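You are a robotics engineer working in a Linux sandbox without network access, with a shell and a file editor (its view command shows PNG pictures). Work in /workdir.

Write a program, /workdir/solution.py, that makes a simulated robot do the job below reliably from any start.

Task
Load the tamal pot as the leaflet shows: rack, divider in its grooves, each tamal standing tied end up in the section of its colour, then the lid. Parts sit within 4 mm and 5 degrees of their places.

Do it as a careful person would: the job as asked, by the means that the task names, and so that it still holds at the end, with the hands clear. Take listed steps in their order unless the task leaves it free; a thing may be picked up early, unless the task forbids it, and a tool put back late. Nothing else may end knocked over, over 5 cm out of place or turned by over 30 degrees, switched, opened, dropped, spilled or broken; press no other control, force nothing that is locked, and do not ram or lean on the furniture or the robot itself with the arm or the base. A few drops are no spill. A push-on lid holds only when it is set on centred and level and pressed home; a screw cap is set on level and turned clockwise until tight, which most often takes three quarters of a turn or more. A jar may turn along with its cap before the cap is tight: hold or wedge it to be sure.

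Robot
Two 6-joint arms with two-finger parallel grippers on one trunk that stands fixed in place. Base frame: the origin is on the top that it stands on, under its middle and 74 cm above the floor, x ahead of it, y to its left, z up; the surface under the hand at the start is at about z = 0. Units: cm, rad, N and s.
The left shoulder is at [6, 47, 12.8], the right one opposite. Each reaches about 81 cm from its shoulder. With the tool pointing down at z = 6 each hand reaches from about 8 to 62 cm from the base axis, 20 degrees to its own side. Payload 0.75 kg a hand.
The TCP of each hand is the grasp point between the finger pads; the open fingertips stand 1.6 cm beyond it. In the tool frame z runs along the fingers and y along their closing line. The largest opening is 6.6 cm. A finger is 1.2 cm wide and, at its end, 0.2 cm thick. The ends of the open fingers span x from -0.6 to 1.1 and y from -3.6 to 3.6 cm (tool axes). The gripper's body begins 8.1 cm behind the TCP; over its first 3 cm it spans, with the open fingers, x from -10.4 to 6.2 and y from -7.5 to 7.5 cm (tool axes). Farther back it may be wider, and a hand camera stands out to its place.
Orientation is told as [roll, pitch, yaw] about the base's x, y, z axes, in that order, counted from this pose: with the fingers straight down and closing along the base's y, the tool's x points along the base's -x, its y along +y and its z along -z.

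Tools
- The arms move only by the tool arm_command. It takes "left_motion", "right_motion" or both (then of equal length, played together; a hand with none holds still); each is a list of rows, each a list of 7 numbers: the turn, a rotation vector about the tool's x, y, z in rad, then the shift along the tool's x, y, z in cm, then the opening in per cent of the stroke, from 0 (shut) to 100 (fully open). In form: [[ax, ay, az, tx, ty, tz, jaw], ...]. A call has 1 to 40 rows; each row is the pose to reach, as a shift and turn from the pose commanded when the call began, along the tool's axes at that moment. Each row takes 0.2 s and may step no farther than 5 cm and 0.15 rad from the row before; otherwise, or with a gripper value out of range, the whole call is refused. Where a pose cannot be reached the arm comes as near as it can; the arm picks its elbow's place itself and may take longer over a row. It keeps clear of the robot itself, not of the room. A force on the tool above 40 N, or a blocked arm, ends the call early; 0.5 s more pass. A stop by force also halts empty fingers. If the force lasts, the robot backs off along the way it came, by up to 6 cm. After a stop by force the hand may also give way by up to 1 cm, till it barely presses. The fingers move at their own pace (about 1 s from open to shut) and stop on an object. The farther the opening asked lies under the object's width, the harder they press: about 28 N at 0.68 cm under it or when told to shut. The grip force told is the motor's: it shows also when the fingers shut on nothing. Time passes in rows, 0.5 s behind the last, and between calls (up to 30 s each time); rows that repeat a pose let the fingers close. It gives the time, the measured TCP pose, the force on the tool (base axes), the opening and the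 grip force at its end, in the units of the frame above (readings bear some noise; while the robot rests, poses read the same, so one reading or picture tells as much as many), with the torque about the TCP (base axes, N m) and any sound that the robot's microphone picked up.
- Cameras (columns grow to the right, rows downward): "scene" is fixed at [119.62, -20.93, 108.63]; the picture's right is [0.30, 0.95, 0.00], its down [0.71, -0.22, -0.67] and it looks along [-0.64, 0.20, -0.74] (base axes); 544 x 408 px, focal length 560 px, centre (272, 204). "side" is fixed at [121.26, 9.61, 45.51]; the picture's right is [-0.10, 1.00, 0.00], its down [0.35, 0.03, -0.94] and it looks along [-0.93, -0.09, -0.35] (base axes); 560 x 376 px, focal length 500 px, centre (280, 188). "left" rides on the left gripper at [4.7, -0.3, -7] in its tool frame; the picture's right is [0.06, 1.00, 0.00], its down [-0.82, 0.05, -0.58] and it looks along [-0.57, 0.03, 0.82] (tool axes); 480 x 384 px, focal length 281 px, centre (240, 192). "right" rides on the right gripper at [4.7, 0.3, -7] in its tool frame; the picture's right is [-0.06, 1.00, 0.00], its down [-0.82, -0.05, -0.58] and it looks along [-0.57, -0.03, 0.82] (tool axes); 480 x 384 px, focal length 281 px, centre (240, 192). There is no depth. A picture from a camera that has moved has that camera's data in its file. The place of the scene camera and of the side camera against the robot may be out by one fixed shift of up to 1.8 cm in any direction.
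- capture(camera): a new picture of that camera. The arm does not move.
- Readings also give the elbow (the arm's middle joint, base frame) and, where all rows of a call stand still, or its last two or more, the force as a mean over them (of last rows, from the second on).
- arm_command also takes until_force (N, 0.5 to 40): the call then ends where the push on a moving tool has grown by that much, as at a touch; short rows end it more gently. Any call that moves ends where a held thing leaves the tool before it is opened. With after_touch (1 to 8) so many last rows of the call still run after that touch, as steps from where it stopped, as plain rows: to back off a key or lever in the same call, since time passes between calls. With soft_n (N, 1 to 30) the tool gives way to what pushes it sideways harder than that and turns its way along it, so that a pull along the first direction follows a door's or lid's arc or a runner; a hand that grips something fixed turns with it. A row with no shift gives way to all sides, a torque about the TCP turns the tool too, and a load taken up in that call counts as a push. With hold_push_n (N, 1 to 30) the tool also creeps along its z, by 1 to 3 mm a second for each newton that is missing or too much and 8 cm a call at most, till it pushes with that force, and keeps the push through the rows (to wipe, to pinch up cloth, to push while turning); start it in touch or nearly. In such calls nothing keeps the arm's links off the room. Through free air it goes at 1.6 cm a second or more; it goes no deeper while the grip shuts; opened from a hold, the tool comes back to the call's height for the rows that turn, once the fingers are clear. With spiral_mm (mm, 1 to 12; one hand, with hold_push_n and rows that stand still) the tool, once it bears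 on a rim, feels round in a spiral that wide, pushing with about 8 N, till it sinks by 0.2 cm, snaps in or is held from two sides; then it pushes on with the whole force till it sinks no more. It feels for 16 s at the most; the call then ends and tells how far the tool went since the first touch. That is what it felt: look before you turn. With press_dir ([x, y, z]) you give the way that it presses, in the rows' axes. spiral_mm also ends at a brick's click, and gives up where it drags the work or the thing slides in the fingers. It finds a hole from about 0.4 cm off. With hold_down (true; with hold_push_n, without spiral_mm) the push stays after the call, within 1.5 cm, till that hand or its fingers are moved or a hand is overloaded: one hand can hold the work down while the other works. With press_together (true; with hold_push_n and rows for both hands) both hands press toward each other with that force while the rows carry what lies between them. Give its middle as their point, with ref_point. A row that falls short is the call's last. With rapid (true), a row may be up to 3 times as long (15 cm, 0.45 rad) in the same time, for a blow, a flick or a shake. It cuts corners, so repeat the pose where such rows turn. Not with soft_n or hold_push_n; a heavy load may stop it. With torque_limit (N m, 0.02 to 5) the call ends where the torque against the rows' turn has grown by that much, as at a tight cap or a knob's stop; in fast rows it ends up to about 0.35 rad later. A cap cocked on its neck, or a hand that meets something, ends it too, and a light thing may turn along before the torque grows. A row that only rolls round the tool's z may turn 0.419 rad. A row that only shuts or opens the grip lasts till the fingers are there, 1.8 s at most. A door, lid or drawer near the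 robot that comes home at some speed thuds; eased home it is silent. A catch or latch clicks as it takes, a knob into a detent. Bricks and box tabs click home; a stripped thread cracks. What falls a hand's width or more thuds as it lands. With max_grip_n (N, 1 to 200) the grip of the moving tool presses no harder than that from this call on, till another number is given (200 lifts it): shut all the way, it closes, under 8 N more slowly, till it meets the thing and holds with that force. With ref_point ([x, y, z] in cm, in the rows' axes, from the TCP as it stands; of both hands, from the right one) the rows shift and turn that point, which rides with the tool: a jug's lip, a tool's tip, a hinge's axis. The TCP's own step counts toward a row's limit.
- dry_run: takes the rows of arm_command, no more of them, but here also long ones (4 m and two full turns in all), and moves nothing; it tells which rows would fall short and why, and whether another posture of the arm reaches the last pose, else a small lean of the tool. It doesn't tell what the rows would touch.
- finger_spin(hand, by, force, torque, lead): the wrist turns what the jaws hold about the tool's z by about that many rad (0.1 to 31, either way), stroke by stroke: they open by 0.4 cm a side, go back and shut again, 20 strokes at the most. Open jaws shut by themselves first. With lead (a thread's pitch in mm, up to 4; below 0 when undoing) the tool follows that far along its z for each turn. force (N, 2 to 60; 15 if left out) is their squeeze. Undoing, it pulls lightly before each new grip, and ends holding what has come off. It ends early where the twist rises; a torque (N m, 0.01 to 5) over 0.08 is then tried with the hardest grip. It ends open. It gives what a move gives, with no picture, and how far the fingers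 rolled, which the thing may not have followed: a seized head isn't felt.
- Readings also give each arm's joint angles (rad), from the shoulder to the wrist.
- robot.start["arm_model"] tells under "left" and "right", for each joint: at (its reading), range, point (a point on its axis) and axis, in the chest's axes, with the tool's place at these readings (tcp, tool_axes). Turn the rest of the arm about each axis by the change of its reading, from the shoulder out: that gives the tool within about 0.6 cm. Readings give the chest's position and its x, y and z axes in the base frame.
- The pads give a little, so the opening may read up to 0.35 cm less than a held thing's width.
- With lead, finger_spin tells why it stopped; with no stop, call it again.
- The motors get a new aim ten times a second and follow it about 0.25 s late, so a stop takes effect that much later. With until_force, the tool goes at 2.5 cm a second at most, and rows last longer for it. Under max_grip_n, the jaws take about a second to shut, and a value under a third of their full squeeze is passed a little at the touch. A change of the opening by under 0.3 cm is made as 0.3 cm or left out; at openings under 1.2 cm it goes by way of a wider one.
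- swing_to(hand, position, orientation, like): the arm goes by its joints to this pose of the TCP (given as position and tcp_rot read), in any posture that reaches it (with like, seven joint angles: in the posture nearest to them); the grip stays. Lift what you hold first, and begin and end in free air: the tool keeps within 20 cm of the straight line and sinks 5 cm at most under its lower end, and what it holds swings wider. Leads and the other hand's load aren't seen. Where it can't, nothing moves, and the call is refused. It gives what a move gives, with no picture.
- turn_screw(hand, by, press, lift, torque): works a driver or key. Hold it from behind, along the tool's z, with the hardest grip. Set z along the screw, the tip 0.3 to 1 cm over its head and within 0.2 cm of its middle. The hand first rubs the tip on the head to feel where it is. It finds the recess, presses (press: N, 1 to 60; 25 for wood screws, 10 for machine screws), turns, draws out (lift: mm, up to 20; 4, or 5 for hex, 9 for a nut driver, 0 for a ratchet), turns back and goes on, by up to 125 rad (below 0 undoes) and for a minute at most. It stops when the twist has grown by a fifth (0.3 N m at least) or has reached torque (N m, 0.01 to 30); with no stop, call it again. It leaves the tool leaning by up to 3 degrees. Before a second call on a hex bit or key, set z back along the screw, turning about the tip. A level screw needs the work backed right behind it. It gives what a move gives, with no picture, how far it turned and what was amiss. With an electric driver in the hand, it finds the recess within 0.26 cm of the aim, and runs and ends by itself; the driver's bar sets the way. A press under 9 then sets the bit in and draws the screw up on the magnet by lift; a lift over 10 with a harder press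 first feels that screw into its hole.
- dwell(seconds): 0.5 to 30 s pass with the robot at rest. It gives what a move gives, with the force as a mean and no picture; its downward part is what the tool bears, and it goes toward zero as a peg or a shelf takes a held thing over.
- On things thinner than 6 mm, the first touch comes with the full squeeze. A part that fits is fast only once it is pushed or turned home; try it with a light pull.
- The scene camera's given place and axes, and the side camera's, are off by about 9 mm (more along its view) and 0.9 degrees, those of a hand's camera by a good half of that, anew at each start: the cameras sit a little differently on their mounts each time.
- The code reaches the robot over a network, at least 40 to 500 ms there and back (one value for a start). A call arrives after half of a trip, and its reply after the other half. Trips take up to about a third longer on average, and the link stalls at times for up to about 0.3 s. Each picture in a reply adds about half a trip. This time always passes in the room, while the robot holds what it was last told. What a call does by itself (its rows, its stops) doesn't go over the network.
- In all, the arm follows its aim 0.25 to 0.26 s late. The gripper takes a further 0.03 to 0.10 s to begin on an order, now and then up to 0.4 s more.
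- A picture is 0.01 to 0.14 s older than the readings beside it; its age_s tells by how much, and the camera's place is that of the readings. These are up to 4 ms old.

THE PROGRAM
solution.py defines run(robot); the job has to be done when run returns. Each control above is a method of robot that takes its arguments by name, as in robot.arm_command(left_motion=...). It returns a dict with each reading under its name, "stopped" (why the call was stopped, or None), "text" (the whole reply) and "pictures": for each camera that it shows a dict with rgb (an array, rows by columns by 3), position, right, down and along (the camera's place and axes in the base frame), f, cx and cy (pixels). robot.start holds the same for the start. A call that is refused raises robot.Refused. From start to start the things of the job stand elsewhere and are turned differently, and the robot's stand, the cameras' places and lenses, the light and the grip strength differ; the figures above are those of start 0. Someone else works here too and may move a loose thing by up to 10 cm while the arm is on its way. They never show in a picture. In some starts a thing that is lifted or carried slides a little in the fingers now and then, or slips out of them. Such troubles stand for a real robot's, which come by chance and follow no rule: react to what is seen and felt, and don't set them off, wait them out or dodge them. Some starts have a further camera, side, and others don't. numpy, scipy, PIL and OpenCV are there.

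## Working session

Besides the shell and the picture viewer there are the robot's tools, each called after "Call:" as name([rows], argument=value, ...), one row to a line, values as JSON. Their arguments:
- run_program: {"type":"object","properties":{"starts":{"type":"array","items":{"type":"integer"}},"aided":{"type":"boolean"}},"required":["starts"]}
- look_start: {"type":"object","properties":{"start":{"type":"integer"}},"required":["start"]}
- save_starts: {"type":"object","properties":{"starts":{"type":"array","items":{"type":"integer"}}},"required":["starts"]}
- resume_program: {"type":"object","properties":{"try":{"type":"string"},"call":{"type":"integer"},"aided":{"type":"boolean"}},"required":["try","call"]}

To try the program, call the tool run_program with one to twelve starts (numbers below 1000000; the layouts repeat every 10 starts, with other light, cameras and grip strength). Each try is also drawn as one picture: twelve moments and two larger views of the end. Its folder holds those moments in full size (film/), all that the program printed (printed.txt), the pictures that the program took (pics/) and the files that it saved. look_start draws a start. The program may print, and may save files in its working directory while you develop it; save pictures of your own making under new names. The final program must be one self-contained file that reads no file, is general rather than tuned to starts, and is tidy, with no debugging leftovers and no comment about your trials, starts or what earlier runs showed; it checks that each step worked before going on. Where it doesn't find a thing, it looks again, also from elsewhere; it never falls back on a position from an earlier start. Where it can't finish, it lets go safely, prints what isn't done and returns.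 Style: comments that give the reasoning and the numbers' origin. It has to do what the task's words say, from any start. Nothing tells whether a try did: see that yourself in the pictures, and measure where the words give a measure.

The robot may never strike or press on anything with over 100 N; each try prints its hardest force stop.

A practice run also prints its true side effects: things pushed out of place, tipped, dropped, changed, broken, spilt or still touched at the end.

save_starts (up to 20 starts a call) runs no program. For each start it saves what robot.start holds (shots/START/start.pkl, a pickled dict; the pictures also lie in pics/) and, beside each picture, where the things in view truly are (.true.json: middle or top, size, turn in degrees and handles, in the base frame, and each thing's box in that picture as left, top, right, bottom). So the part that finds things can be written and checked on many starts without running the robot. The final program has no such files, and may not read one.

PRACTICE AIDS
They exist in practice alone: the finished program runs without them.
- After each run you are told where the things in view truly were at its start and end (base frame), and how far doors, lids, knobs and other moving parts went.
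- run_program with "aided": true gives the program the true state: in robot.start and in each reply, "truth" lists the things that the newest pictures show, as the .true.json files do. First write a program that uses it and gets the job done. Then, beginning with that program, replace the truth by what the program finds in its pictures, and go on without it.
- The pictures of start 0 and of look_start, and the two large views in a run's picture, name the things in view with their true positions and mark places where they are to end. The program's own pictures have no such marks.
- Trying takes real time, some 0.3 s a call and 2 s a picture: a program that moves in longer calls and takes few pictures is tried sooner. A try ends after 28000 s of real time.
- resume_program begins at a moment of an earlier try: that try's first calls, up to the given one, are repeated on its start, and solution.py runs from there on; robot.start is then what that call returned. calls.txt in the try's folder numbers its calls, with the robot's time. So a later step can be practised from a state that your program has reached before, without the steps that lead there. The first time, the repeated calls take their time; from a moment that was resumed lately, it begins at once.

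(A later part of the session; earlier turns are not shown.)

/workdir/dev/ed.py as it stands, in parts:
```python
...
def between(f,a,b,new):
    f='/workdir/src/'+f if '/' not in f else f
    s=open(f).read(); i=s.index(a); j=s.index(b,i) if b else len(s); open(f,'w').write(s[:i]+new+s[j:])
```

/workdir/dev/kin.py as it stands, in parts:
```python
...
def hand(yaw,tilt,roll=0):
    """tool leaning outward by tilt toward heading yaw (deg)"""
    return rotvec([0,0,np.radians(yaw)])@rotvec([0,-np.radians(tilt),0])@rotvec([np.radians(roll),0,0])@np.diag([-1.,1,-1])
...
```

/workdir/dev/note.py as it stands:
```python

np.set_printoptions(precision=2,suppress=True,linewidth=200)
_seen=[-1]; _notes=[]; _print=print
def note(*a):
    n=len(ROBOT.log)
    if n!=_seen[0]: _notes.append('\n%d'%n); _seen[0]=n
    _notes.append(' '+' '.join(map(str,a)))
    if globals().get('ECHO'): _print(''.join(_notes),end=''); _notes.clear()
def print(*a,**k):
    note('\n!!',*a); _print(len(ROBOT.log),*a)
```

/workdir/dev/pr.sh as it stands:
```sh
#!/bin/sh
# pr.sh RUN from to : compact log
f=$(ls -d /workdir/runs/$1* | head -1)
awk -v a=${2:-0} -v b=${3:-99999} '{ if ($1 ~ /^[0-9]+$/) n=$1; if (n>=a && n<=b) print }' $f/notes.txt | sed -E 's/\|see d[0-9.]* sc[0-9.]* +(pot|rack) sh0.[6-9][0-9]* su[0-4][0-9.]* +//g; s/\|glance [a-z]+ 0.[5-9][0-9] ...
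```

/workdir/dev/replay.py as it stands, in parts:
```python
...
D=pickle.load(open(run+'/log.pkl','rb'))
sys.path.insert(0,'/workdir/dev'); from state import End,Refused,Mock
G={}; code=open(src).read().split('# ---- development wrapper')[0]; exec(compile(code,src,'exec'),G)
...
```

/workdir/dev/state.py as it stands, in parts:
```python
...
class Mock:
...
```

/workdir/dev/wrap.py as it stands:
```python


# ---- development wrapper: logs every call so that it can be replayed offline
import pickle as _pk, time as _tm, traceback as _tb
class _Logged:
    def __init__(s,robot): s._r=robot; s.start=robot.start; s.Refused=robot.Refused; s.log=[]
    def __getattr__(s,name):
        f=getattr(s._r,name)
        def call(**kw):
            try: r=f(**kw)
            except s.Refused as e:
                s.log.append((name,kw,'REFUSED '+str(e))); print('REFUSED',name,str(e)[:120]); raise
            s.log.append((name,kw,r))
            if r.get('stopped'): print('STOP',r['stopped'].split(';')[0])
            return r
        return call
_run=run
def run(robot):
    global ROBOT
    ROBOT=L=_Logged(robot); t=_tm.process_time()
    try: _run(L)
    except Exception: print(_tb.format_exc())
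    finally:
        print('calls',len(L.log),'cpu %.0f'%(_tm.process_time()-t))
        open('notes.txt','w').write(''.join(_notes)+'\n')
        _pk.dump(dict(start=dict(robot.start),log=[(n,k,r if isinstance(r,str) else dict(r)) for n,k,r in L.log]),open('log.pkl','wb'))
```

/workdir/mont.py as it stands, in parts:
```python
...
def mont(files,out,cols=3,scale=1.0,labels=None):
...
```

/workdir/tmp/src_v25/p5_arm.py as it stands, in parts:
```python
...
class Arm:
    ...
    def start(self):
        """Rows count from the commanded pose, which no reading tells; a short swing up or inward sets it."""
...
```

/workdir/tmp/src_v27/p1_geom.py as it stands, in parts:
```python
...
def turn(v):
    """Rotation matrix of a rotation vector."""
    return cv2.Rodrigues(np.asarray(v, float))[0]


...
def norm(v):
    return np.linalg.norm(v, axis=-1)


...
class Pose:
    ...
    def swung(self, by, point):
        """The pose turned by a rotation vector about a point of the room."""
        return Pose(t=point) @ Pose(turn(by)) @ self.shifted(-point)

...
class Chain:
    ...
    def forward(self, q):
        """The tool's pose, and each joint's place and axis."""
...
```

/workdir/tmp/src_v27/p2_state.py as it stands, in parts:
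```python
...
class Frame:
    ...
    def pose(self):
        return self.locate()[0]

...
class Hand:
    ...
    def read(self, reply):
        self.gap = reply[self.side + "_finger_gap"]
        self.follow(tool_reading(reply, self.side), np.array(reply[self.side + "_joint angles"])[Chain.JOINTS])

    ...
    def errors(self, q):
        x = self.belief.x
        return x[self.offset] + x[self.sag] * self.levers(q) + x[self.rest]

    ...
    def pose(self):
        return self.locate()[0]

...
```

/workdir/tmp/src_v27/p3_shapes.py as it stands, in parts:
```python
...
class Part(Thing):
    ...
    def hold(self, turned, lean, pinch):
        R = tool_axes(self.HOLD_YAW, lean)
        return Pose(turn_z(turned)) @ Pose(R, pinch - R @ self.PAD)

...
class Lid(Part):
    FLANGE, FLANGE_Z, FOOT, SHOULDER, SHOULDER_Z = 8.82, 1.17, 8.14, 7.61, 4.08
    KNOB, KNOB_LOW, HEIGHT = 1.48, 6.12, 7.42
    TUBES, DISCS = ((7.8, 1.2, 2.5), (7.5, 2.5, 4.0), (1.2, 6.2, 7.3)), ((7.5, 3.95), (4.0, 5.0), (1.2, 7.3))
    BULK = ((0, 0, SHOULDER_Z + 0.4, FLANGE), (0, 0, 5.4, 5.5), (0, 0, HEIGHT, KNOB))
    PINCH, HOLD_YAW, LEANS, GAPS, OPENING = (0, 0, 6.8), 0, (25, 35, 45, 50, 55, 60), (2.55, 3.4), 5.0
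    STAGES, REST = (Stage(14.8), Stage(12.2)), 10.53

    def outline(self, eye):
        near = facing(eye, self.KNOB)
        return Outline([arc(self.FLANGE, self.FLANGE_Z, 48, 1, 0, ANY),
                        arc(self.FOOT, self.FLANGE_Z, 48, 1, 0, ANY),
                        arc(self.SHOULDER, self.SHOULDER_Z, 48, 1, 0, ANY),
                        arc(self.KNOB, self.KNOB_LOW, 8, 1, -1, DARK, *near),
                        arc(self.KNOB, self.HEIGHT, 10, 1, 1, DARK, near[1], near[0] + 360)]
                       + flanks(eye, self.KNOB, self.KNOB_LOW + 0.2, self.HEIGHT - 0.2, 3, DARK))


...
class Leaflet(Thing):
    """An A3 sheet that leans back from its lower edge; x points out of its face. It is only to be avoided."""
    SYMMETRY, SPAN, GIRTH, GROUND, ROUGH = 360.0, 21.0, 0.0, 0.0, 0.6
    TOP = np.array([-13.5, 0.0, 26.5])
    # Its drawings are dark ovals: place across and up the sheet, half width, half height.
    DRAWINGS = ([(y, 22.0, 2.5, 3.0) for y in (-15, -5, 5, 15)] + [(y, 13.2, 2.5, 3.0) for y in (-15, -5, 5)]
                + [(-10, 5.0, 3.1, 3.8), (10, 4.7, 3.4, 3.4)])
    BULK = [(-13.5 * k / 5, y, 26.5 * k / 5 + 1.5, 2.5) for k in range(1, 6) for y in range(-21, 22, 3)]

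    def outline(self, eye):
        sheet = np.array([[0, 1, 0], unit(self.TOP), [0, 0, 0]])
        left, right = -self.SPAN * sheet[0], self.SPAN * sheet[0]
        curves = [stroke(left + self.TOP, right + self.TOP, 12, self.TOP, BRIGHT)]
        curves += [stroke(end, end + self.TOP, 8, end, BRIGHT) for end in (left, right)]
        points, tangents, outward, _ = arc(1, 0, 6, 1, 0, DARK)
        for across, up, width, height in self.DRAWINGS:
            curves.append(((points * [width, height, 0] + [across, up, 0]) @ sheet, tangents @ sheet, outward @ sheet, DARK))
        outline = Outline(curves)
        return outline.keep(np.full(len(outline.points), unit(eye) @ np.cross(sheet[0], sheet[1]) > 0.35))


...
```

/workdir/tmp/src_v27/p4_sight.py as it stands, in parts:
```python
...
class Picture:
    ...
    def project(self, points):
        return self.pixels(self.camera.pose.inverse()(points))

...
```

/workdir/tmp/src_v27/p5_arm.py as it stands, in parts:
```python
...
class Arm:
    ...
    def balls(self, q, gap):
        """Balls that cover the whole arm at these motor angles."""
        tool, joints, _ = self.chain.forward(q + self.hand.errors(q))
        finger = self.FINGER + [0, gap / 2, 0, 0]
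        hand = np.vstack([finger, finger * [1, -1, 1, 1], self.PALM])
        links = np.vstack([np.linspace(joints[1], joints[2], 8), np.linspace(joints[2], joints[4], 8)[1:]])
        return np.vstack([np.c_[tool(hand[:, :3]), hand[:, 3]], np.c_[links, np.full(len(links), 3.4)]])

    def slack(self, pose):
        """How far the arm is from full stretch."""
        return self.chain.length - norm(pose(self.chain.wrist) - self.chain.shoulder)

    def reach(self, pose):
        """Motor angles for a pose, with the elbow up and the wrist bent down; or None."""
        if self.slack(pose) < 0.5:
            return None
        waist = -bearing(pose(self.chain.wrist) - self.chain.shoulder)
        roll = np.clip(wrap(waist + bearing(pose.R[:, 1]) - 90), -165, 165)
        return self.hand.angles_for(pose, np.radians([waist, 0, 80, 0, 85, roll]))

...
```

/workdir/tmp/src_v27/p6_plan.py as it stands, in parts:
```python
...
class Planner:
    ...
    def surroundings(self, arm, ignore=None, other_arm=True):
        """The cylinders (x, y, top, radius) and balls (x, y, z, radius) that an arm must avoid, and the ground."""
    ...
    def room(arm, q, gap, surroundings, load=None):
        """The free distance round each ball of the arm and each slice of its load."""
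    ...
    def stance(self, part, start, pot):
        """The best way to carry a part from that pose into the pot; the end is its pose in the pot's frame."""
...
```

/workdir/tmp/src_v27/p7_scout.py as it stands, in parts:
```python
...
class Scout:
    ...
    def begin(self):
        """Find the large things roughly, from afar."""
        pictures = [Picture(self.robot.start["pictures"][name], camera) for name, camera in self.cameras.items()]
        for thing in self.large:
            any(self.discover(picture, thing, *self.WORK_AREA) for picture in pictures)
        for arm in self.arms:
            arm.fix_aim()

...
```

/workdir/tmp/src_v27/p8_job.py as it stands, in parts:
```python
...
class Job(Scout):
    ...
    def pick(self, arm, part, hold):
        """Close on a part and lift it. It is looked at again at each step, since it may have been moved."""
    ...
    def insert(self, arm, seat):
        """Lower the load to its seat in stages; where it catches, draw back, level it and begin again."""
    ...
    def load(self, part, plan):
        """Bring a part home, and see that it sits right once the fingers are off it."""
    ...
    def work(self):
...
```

View /workdir/tmp/m.png

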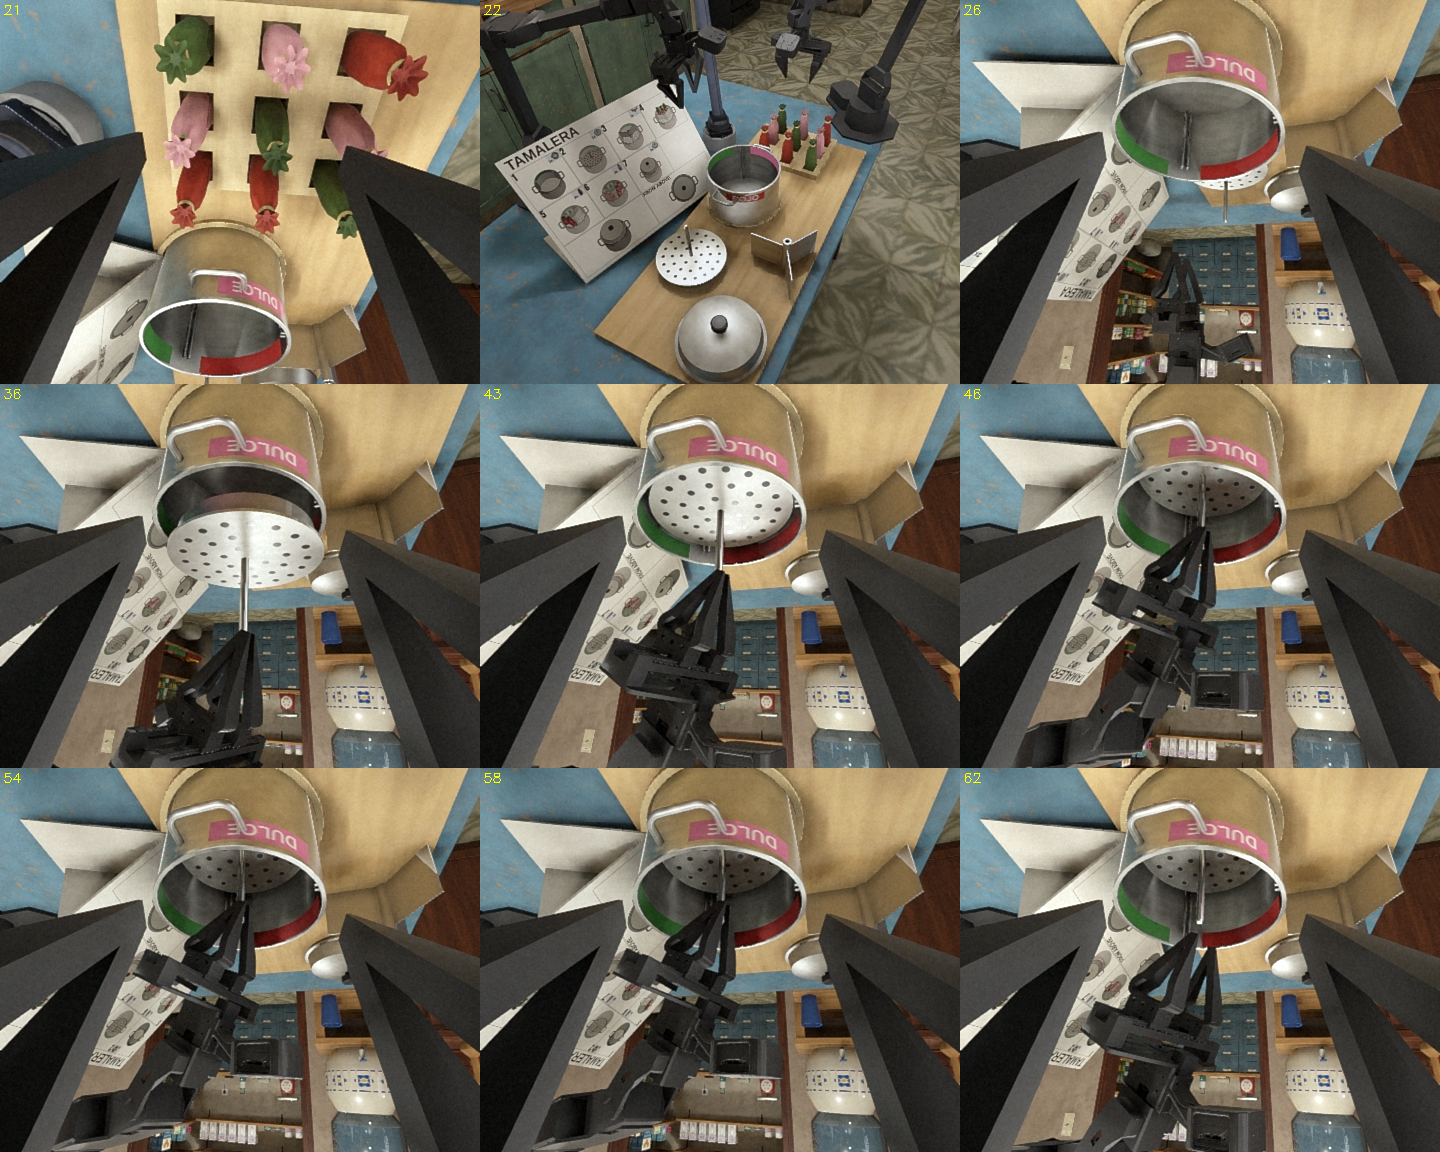

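```bash
cd /workdir && cat > tmp/a.py <<'EOF'
import os; os.environ['OPENBLAS_NUM_THREADS']='1'
import sys,numpy as np,pickle; sys.path.insert(0,'dev'); import state
name,upto=sys.argv[1],int(sys.argv[2])
G,D=state.load(name); M=G['ROBOT']=state.Mock(D,upto); job=G['Job'](M)
Pose=G['Pose']; od=G['Arm'].drive
lf=[t for t in D['start']['truth'] if t['name']=='leaflet'][0]; print(lf)
yaw=lf['yaw']-90; P=Pose(G['turn_z'](yaw),np.r_[lf['centre'][:2],lf['centre'][2]-13.3]+9.0*G['heading'](yaw))
P=P.swung(G['heading'](yaw)*np.arcsin((lf['foot_top_z'][1]-26.5)/42),P.t)
S=P(np.array([(-13.5*u,y,26.5*u) for u in np.linspace(0,1,40) for y in np.linspace(-21,21,60)]))
def drive(s,angles,**k):
    best=(99,)
    for i,q in enumerate(angles):
        b=s.balls(q,s.hand.gap)
        if s.load:
            p=s.chain.forward(q+s.hand.errors(q))[0]@s.load.frame.local
            b=np.vstack([b,np.c_[p(G['ring'](7.8,2.6,np.arange(0,360,15))),np.zeros(24)]])
        d=np.linalg.norm(b[:,None,:3]-S,axis=2).min(1)-b[:,3]
        if d.min()<best[0]: best=(d.min().round(1),int(d.argmin()),i,len(angles),b[d.argmin()].round(1))
    if s.side=='right': print(len(M.log)+1,best,job.leaflet.pose.t.round(1),P.t.round(1))
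    od(s,angles,**k)
G['Arm'].drive=drive
try: job.begin(); job.work()
except state.End: pass
EOF
python3 tmp/a.py 027_start2 37;  python3 tmp/a.py 027_start3 42
```

```text
{'name': 'leaflet', 'centre': [22.0, -28.2, 14.4], 'size': [42.0, 19.3, 26.5], 'yaw': 119.0, 'tilt': 3, 'foot_top_z': [0.0, 28.7]}
3 (np.float64(3.3), 23, 0, 16, array([ 13.8, -31.8,  32.7,   3.4])) [ 29.4 -24.2   0. ] [ 29.9 -23.8   1.1]
5 (np.float64(5.7), 4, 6, 7, array([ 19.4, -16.3,  31.5,   2.8])) [ 29.3 -23.5   0. ] [ 29.9 -23.8   1.1]
7 (np.float64(6.1), 4, 0, 8, array([ 18.7, -14.9,  32.2,   2.8])) [ 28.1 -22.6   0. ] [ 29.9 -23.8   1.1]
23 (np.float64(7.8), 3, 0, 9, array([16.1, -8.3, 32.4,  1.9])) [ 28.4 -23.2   0. ] [ 29.9 -23.8   1.1]
27 (np.float64(8.9), 27, 7, 8, array([ 24.6, -34.3,  39. ,   3.4])) [ 28.7 -23.2   0. ] [ 29.9 -23.8   1.1]
29 (np.float64(8.9), 27, 0, 1, array([ 24.8, -34.2,  38.9,   3.4])) [ 28.9 -23.2   0. ] [ 29.9 -23.8   1.1]
30 (np.float64(7.2), 27, 5, 6, array([ 25.4, -33.8,  36.8,   3.4])) [ 28.9 -23.2   0. ] [ 29.9 -23.8   1.1]
33 (np.float64(7.4), 45, 0, 3, array([ 36.1, -21.5,   4.4,   0. ])) [ 29.  -23.2   0. ] [ 29.9 -23.8   1.1]
35 (np.float64(7.7), 22, 24, 28, array([ 10.5, -37.6,  32. ,   3.4])) [ 29.  -23.2   0. ] [ 29.9 -23.8   1.1]
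38 (np.float64(8.3), 22, 0, 2, array([ 10.2, -38.2,  32.3,   3.4])) [ 28.9 -23.4   0. ] [ 29.9 -23.8   1.1]
{'name': 'leaflet', 'centre': [20.9, -26.9, 13.9], 'size': [42.0, 19.3, 26.5], 'yaw': 121.0, 'tilt': 2, 'foot_top_z': [0.0, 27.9]}
3 (np.float64(2.1), 23, 0, 16, array([ 14.3, -30.8,  31.6,   3.4])) [ 27.3 -22.2   0. ] [ 28.6 -22.3   0.6]
5 (np.float64(7.0), 4, 5, 6, array([ 19.4, -15.8,  31.5,   2.8])) [ 28.9 -21.6   0. ] [ 28.6 -22.3   0.6]
7 (np.float64(7.1), 4, 0, 8, array([ 19. , -15.3,  31.9,   2.8])) [ 28.7 -21.6   0. ] [ 28.6 -22.3   0.6]
9 (np.float64(7.3), 22, 7, 8, array([ 10.8, -37.3,  31.8,   3.4])) [ 27.3 -22.2   0. ] [ 28.6 -22.3   0.6]
11 (np.float64(5.7), 4, 5, 6, array([ 18.5, -17.3,  31.5,   2.8])) [ 28.1 -23.    0. ] [ 28.6 -22.3   0.6]
13 (np.float64(5.8), 4, 0, 1, array([ 18.2, -18.3,  32.8,   2.8])) [ 27.8 -22.5   0. ] [ 28.6 -22.3   0.6]
29 (np.float64(6.5), 4, 0, 12, array([ 19. , -18. ,  33. ,   2.8])) [ 28.6 -22.5   0. ] [ 28.6 -22.3   0.6]
33 (np.float64(9.4), 27, 8, 9, array([ 25.5, -34.7,  38.9,   3.4])) [ 28.9 -22.4   0. ] [ 28.6 -22.3   0.6]
35 (np.float64(7.7), 27, 6, 7, array([ 26.1, -34.3,  36.7,   3.4])) [ 28.9 -22.4   0. ] [ 28.6 -22.3   0.6]
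38 (np.float64(7.9), 27, 0, 3, array([ 26. , -34.5,  37. ,   3.4])) [ 28.9 -22.4   0. ] [ 28.6 -22.3   0.6]
40 (np.float64(8.0), 22, 25, 29, array([ 10.4, -37.9,  32.2,   3.4])) [ 28.9 -22.4   0. ] [ 28.6 -22.3   0.6]
43 (np.float64(8.7), 22, 0, 1, array([ 10.1, -38.5,  32.5,   3.4])) [ 28.9 -22.4   0. ] [ 28.6 -22.3   0.6]
```

```bash
cd /workdir && cat > tmp/a.py <<'EOF'
import sys,numpy as np,pickle,cv2; sys.path.insert(0,'dev'); sys.path.insert(0,'.'); import quick; from mont import mont
G,J=quick.job(3); st=J.robot.start
print({k:np.round(v,2).tolist() for k,v in st['arm_model']['right'].items()})
ims=[]
def draw(data,reads,box):
    pic=G['Picture'](data,G['Still'](G['camera_reading'](data))); k=3
    im=cv2.resize(((data['rgb'][...,::-1]/255)**0.5*255).astype(np.uint8),None,fx=k,fy=k,interpolation=cv2.INTER_CUBIC)
    for arm in J.arms:
        arm.hand.read(reads); _,j,_=arm.chain.forward(arm.hand.q)
        for a,b in zip(j[:-1],j[1:]):
            p,q=(pic.project(np.array([a,b]))+.5)*k; cv2.line(im,tuple(np.int32(p)),tuple(np.int32(q)),(0,255,255),1); cv2.circle(im,tuple(np.int32(q)),4,(0,0,255),-1)
    ims.append(im[box[1]*k:box[3]*k,box[0]*k:box[2]*k])
draw(st['pictures']['side'],st,(20,0,260,230)); draw(st['pictures']['side'],st,(300,0,540,230))
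mont(ims,'tmp/m.png',2,1,['a','b'])
EOF
python3 tmp/a.py
```

```text
Traceback (most recent call last):
  File "/workdir/tmp/a.py", line 3, in <module>
    print({k:np.round(v,2).tolist() for k,v in st['arm_model']['right'].items()})
             ~~~~~~~~^^^^^
numpy._core._exceptions._UFuncOutputCastingError: Cannot cast ufunc 'multiply' output from dtype('float64') to dtype('bool') with casting rule 'same_kind'
```

View /workdir/tmp/m.png

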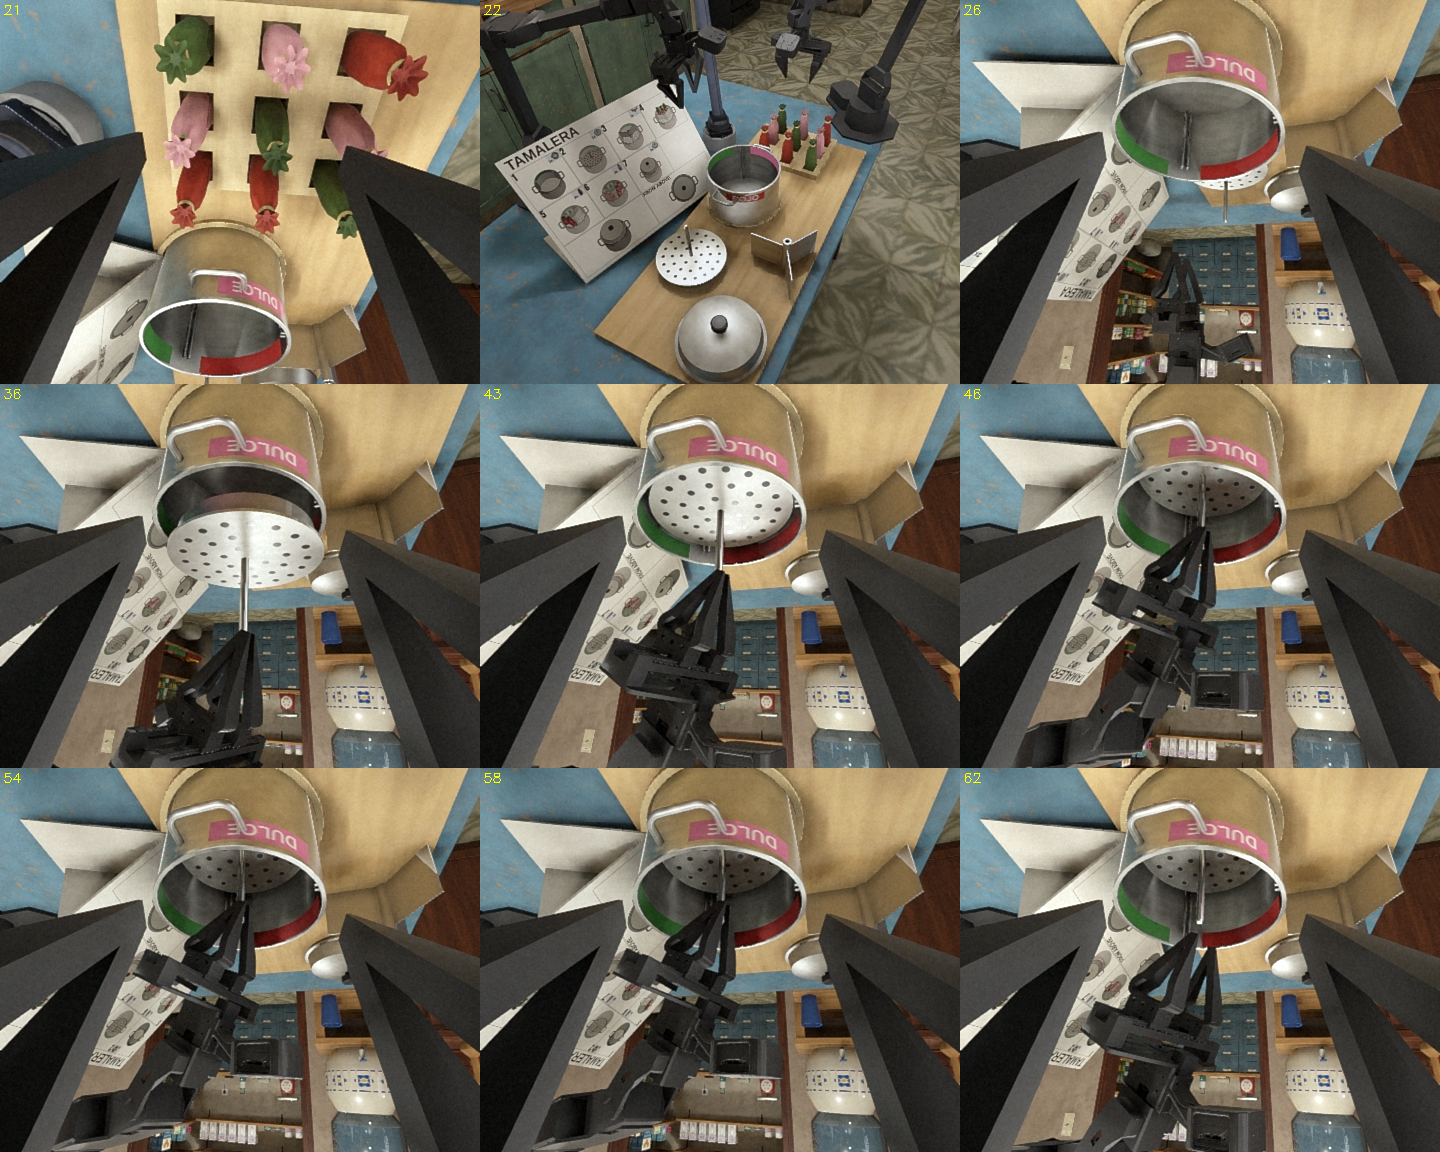

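```bash
cd /workdir && sed -i "s/^print({k.*/print(st['arm_model']['right'])/" tmp/a.py && python3 tmp/a.py
```

```text
{'at': [1.09537, 0.71436, 0.0, 0.31032, 0.00035, 2.14012, 1.08664], 'range': [[-3.05433, 3.05433], [-1.81514, 1.22173], [0.0, 0.0], [0.03491, 3.10669], [-3.05433, 3.05433], [-1.8326, 2.19911], [-3.05433, 3.05433]], 'point': [[6.0, -47.0, -4.8], [6.0, -47.0, 0.0], [6.0, -47.0, 0.0], [17.06, -25.52, 18.77], [24.88, -10.33, 29.15], [28.79, -2.73, 34.35], [28.68, -2.94, 23.87]], 'axis': [[0.0, 0.0, 1.0], [-0.8891, 0.4577, 0.0], [0.0, 0.0, 0.0], [-0.8891, 0.4577, 0.0], [0.3911, 0.7598, 0.5193], [-0.8892, 0.4576, 0.0002], [-0.0108, -0.0205, -0.9997]], 'slides': [False, False, False, False, False, False, False], 'tcp': [28.58, -3.14, 14.38], 'tool_axes': [[-0.9999, -0.0079, 0.0102], [-0.0081, 0.9998, -0.0204], [-0.01, -0.0205, -0.9997]]}
```

View /workdir/tmp/m.png

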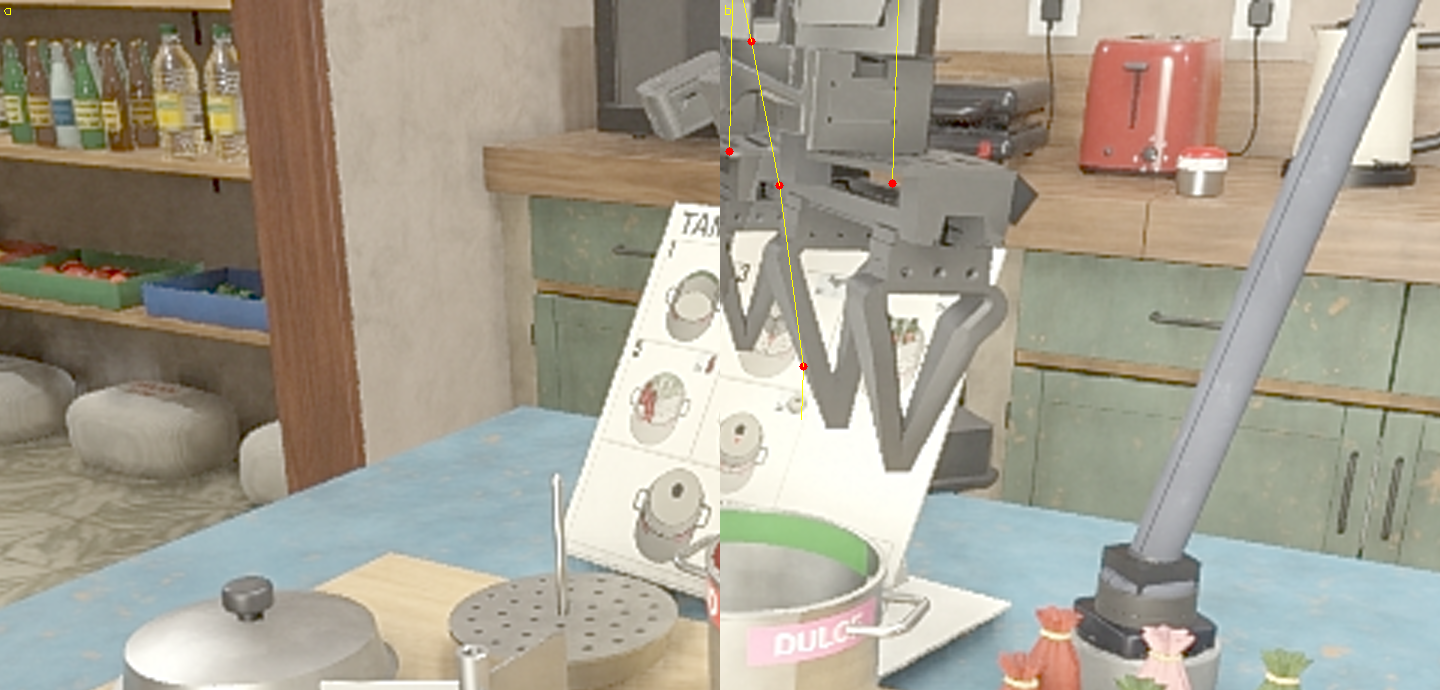

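```bash
cd /workdir && cat > tmp/a.py <<'EOF'
import sys,numpy as np,pickle,cv2; sys.path.insert(0,'dev'); sys.path.insert(0,'.'); import quick; from mont import mont
G,J=quick.job(3)
ims=[]
def draw(data,reads,box,k=3):
    pic=G['Picture'](data,G['Still'](G['camera_reading'](data)))
    im=cv2.resize(((data['rgb'][...,::-1]/255)**0.45*255).astype(np.uint8),None,fx=k,fy=k,interpolation=cv2.INTER_CUBIC)
    for arm in J.arms:
        arm.hand.read(reads); _,j,_=arm.chain.forward(arm.hand.q)
        for a,b in zip(j[:-1],j[1:]):
            p,q=(pic.project(np.array([a,b]))+.5)*k; cv2.line(im,tuple(np.int32(p)),tuple(np.int32(q)),(0,255,255),1); cv2.circle(im,tuple(np.int32(q)),4,(0,0,255),-1)
    ims.append(im[box[1]*k:box[3]*k,box[0]*k:box[2]*k])
for s in (0,5,7,9):
    st=pickle.load(open(f'shots/{s}/start.pkl','rb'))
    if 'side' in st['pictures'] and len(ims)<2: print(s); draw(st['pictures']['side'],st,(0,0,240,200))
for s in (5,6):
    st=pickle.load(open(f'shots/{s}/start.pkl','rb')); draw(st['pictures']['scene'],st,(0,0,240,200))
mont(ims,'tmp/m.png',2,1,['a','b','c','d'])
EOF
python3 tmp/a.py
```

```text
0
5
```

View /workdir/tmp/m.png

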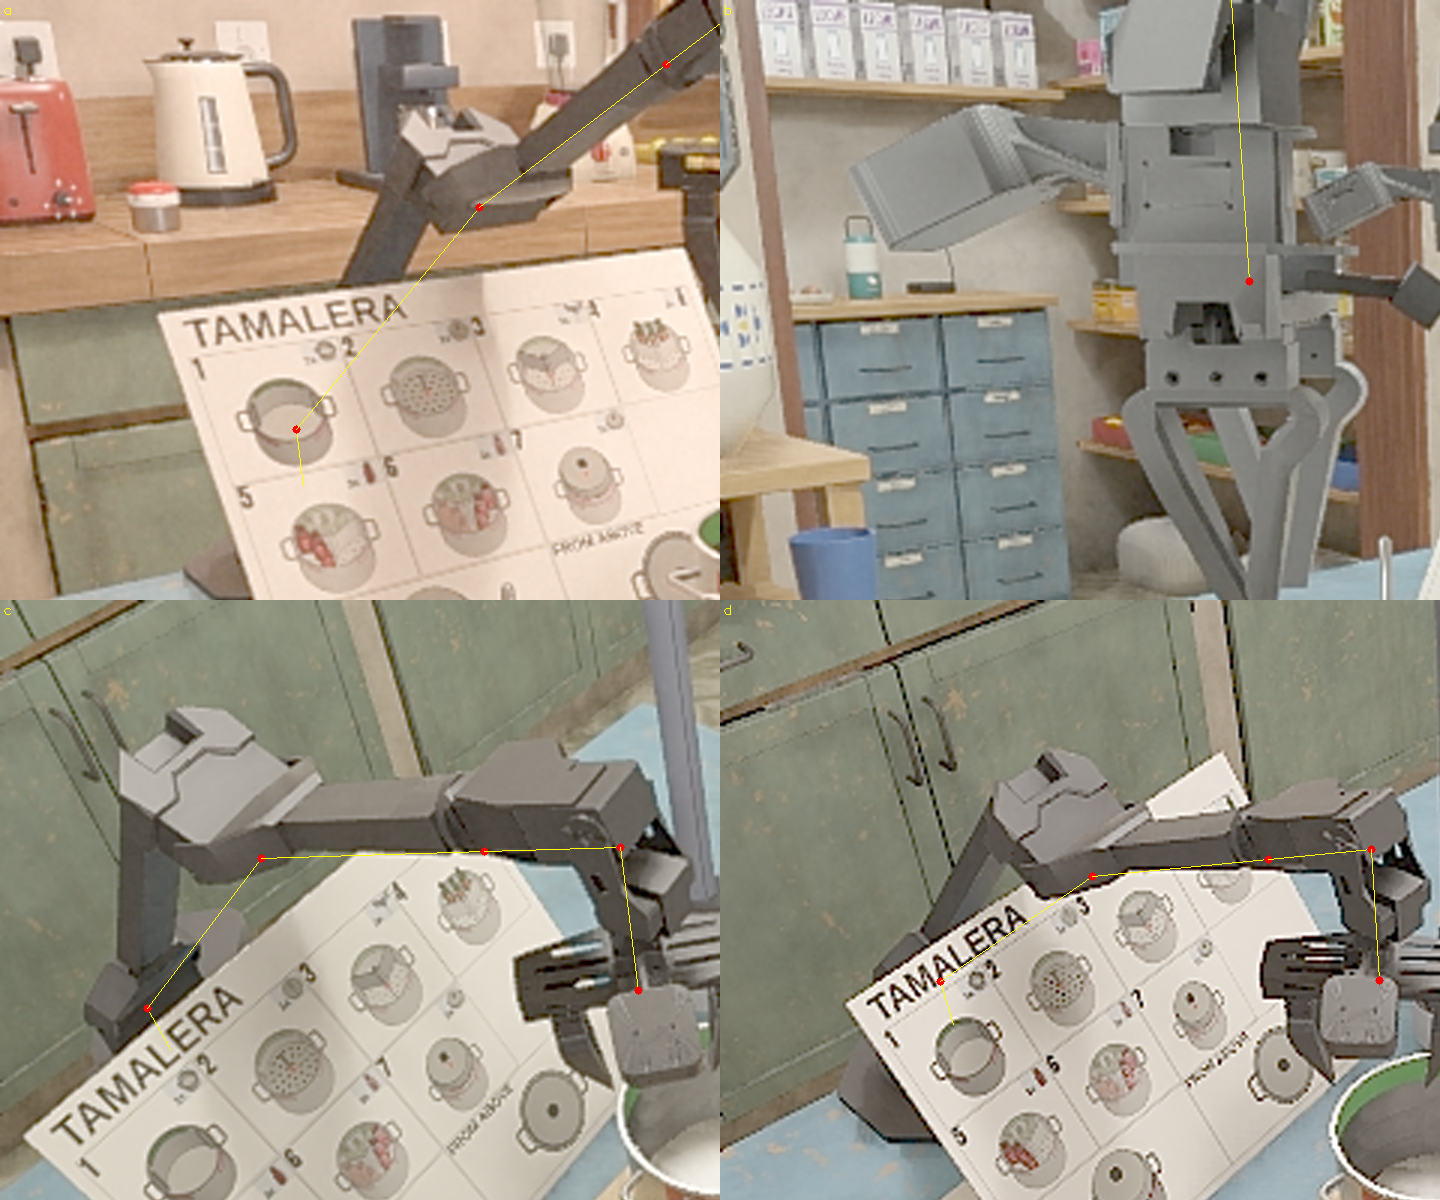

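```bash
cd /workdir && cat > tmp/e.py <<'EOF'
import sys; sys.path.insert(0,'/workdir/dev'); from ed import *
between('p5_arm.py','        tool, joints, _ = self.chain.forward(q + self.hand.errors(q))','    def slack(','''        tool, joints, axes = self.chain.forward(q + self.hand.errors(q))
        finger = self.FINGER + [0, gap / 2, 0, 0]
        hand = np.vstack([finger, finger * [1, -1, 1, 1], self.PALM])
        shoulder, elbow, wrist = joints[[1, 2, 4]]
        # The upper arm's bar ends 6 cm behind the elbow; nothing may reach across the hollow under it either.
        bend = shoulder + turn(-0.2 * axes[1]) @ (elbow - shoulder)
        links = [np.c_[np.linspace(a, b, 8), np.full(8, radius)]
                 for a, b, radius in ((shoulder, bend, 3.0), (shoulder, elbow, 0.0), (elbow, wrist, 3.4))]
        return np.vstack([np.c_[tool(hand[:, :3]), hand[:, 3]], *links])

''')
sub('p3_shapes.py','26.5 * k / 5 + 1.5, 2.5)','26.5 * k / 5 + 1.0, 2.0)')
sub('p3_shapes.py','''    PINCH, HOLD_YAW, LEANS, GAPS, OPENING = (0, 0, 6.8), 0, (25, 35, 45, 50, 55, 60), (2.55, 3.4), 5.0''','''    # A flat hand reaches far with the upper arm held high.
    PINCH, HOLD_YAW, LEANS, GAPS, OPENING = (0, 0, 6.8), 0, (50, 55, 45, 60, 35, 25), (2.55, 3.4), 5.0''')
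EOF
python3 tmp/e.py; ./mk.sh; cat > tmp/a.py <<'EOF'
import sys,numpy as np; sys.path.insert(0,'dev'); import quick
np.set_printoptions(precision=1,suppress=True,linewidth=200)
for s in (0,2,3,4,5,6,7,8,9):
  G,job=quick.job(s,stage=11)
  P=job.planner; lid=job.lid; plan=P.stance(lid,lid.pose,job.pot); arm=plan.arm
  around=P.surroundings(arm,lid,other_arm=False); pick=lid.pose@plan.hold; end=job.pot.pose@plan.end@plan.hold
  r=P.room(arm,arm.reach(pick),5,around); r2=P.room(arm,arm.reach(end),5,around)
  print(s,'risk %.1f'%plan.risk,'yaw %.0f lean %.0f'%(G['bearing'](pick.R[:,1])-90,180-plan.hold.tilt),'end yaw %.0f'%(G['bearing'](end.R[:,1])-90),'room',r.min().round(1),r.argmin(),r2.min().round(1),r2.argmin())
EOF
python3 tmp/a.py; W=250 dev/pr.sh 027_start6 60 100;  W=250 dev/pr.sh 027_start6 230 250; W=200 dev/pr.sh 027_start5 0 32
```

```text
0 risk 0.9 yaw 30 lean 45 end yaw 30 room 1.8 34 3.0 0
2 risk 1.3 yaw 45 lean 50 end yaw 45 room 1.0 30 3.0 5
3 risk 1.3 yaw 30 lean 45 end yaw 30 room 1.1 30 3.0 0
4 risk 0.8 yaw 45 lean 50 end yaw 45 room 1.7 34 3.0 5
5 risk 0.9 yaw 30 lean 45 end yaw 30 room 1.8 34 3.0 0
6 risk 1.4 yaw 45 lean 50 end yaw 45 room 1.1 30 3.0 5
7 risk 2.1 yaw 30 lean 55 end yaw 90 room 0.8 30 3.1 5
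8 risk 1.0 yaw 30 lean 45 end yaw 30 room 1.7 34 3.0 0
9 risk 1.4 yaw 30 lean 45 end yaw 30 room 1.0 35 3.0 0
60 |glance leaflet 0.76
62 |see d0.36 sc0.68 sh0.90 su1.4 
== divider risk 2.1 left yaw -75 lean 25 seat 180 [50.52 1.41 1.2 ]
66 |see d0.20 sc0.17 divider NO 
TROUBLE 
!! the divider is no longer where it was.
68 |glance divider 0.16 |disc divider sc0.72 [48.63 -4.91] sh0.95 su0.2 |glance leaflet 0.75
71 |see d0.29 sc0.74 sh0.89 su0.9 
== divider risk 3.3 left yaw -77 lean 35 seat 180 [48.7 -4.87 1.2 ]
75 |see d0.35 sc0.60 sh0.86 su2.2 
79 |see d0.12 sc0.59 sh0.81 su2.3 
81 |gap 0.12
83 |gap 0.12 |load sc0.43 ang0 [ 0.02 -0. -0.14] sh0.81 su0.8 
!! STOP stopped in row 10 (left hand): the held thing left the tool
TROUBLE 
!! the left arm was stopped in row 10 (left hand): the held thing left the tool.
87 |glance leaflet 0.75
90 |disc divider sc0.73 [45.19 0.42] sh0.94 su0.6 
== divider risk 2.3 left yaw -81 lean 25 seat 180 [45.3 0.5 1.2]
94 |see d0.30 sc0.55 sh0.83 su1.6 
96 |see d0.11 sc0.59 sh0.65 su1.6 
97 |gap 0.12
99 |gap 0.12 |load sc0.41 ang1 [-0.09 -0. 0.04] sh0.79 su0.9 
231 |see d0.23 sc0.62 sh0.78 su1.6 |see d0.17 sc0.71 sh0.68 su3.5 |home [ 4.67 -3.29 3.18] tilt [-0.15 -0.18] yaw -0.5
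== red tamal risk 5.0 left yaw -136 lean 35 seat -60 [19.3 13.48 1.2 ]
236 |see d0.36 sc0.15 red tamal NO 
TROUBLE 
!! the red tamal is no longer where it was.
238 |glance leaflet 0.75
240 |see d0.41 sc0.62 sh0.66 su0.5 |see d0.33 sc0.51 sh0.76 su2.7 |see d0.30 sc0.71 sh0.81 su1.3 
242 |see d0.25 sc0.63 sh0.80 su0.8 |see d0.12 sc0.71 sh0.75 su1.8 |see d0.10 sc0.48 sh0.65 su1.1 
244 |see d0.26 sc0.63 sh0.83 su1.1 |see d0.13 sc0.56 sh0.82 su0.9 |see d0.10 sc0.62 sh0.69 su0.8 
246 |see d0.27 sc0.72 sh0.88 su0.6 |see d0.13 sc0.58 sh0.86 su1.1 |see d0.09 sc0.43 sh0.60 su0.1 |hunt red tamal sc0.65 [17.5 14.83 1.2 ] axis [0. 0. 1.] 
== red tamal risk 4.7 left yaw -136 lean 30 seat -60 [17.5 14.83 1.2 ]
250 |see d0.39 sc0.67 sh0.86 su1.8 

0 |disc pot sc0.74 [25.61 -0.35] pot sh0.79 su1.0 |disc rack sc0.73 [ 41.53 -17.96] sh0.72 su1.0 |disc divider sc0.71 [49.74 1.37] sh0.92 su0.4 |disc lid sc0.75 [ 62.36 -16.55] sh0.95 su0.2 |disc leaf
4 fingers sh0.82 su4.3 |see d2.38 sc0.52 pot sh0.55 su2.3 
6 |see d0.51 sc0.51 pot sh0.36 su2.1 REJ
8 |RETUNE
10 fingers sh0.88 su4.4 |see d2.38 sc0.55 pot sh0.55 su1.8 
14 |RETUNE
16 fingers sh0.78 su4.2 |see d2.37 sc0.51 pot sh0.48 su0.9 
20 |see d0.39 sc0.48 pot sh0.47 su2.2 |RETUNE 
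TROUBLE 
!! the right hand's camera doesn't show the pot and its fingers as it should.
22 |disc pot sc0.62 [28.61 -2.77] pot sh0.74 su2.6 
24 fingers sh0.94 su3.9 |see d0.22 sc0.73 pot sh0.81 su5.0 
30 fingers sh0.87 su3.1 
```

```bash
cd /workdir && ls && cat mk.sh && wc -l src/* solution.py && ls runs 2>/dev/null; ls -d */ 
```

```text
dev
mk.sh
mont.py
pics
runs
shots
solution.py
src
start0
summ.py
tmp
#!/bin/sh
# mk.sh [file...]: sources + given files + logging wrapper
cd /workdir; cat src/p[1-9]*.py "$@" dev/note.py dev/wrap.py > solution.py
   156 src/p1_geom.py
   132 src/p2_state.py
   385 src/p3_shapes.py
   397 src/p4_sight.py
   172 src/p5_arm.py
   203 src/p6_plan.py
   275 src/p7_scout.py
   310 src/p8_job.py
  2066 solution.py
  4096 total
018_start0
018_start2
018_start5
024_start2
024_start5
025_start3
025_start6
026_start20
026_start21
026_start22
026_start23
026_start24
026_start25
026_start26
026_start28
026_start3
026_start7
026_start8
026_start9
027_start2
027_start3
027_start5
027_start6
027_start7
027_start8
dev/
pics/
runs/
shots/
src/
start0/
tmp/
```

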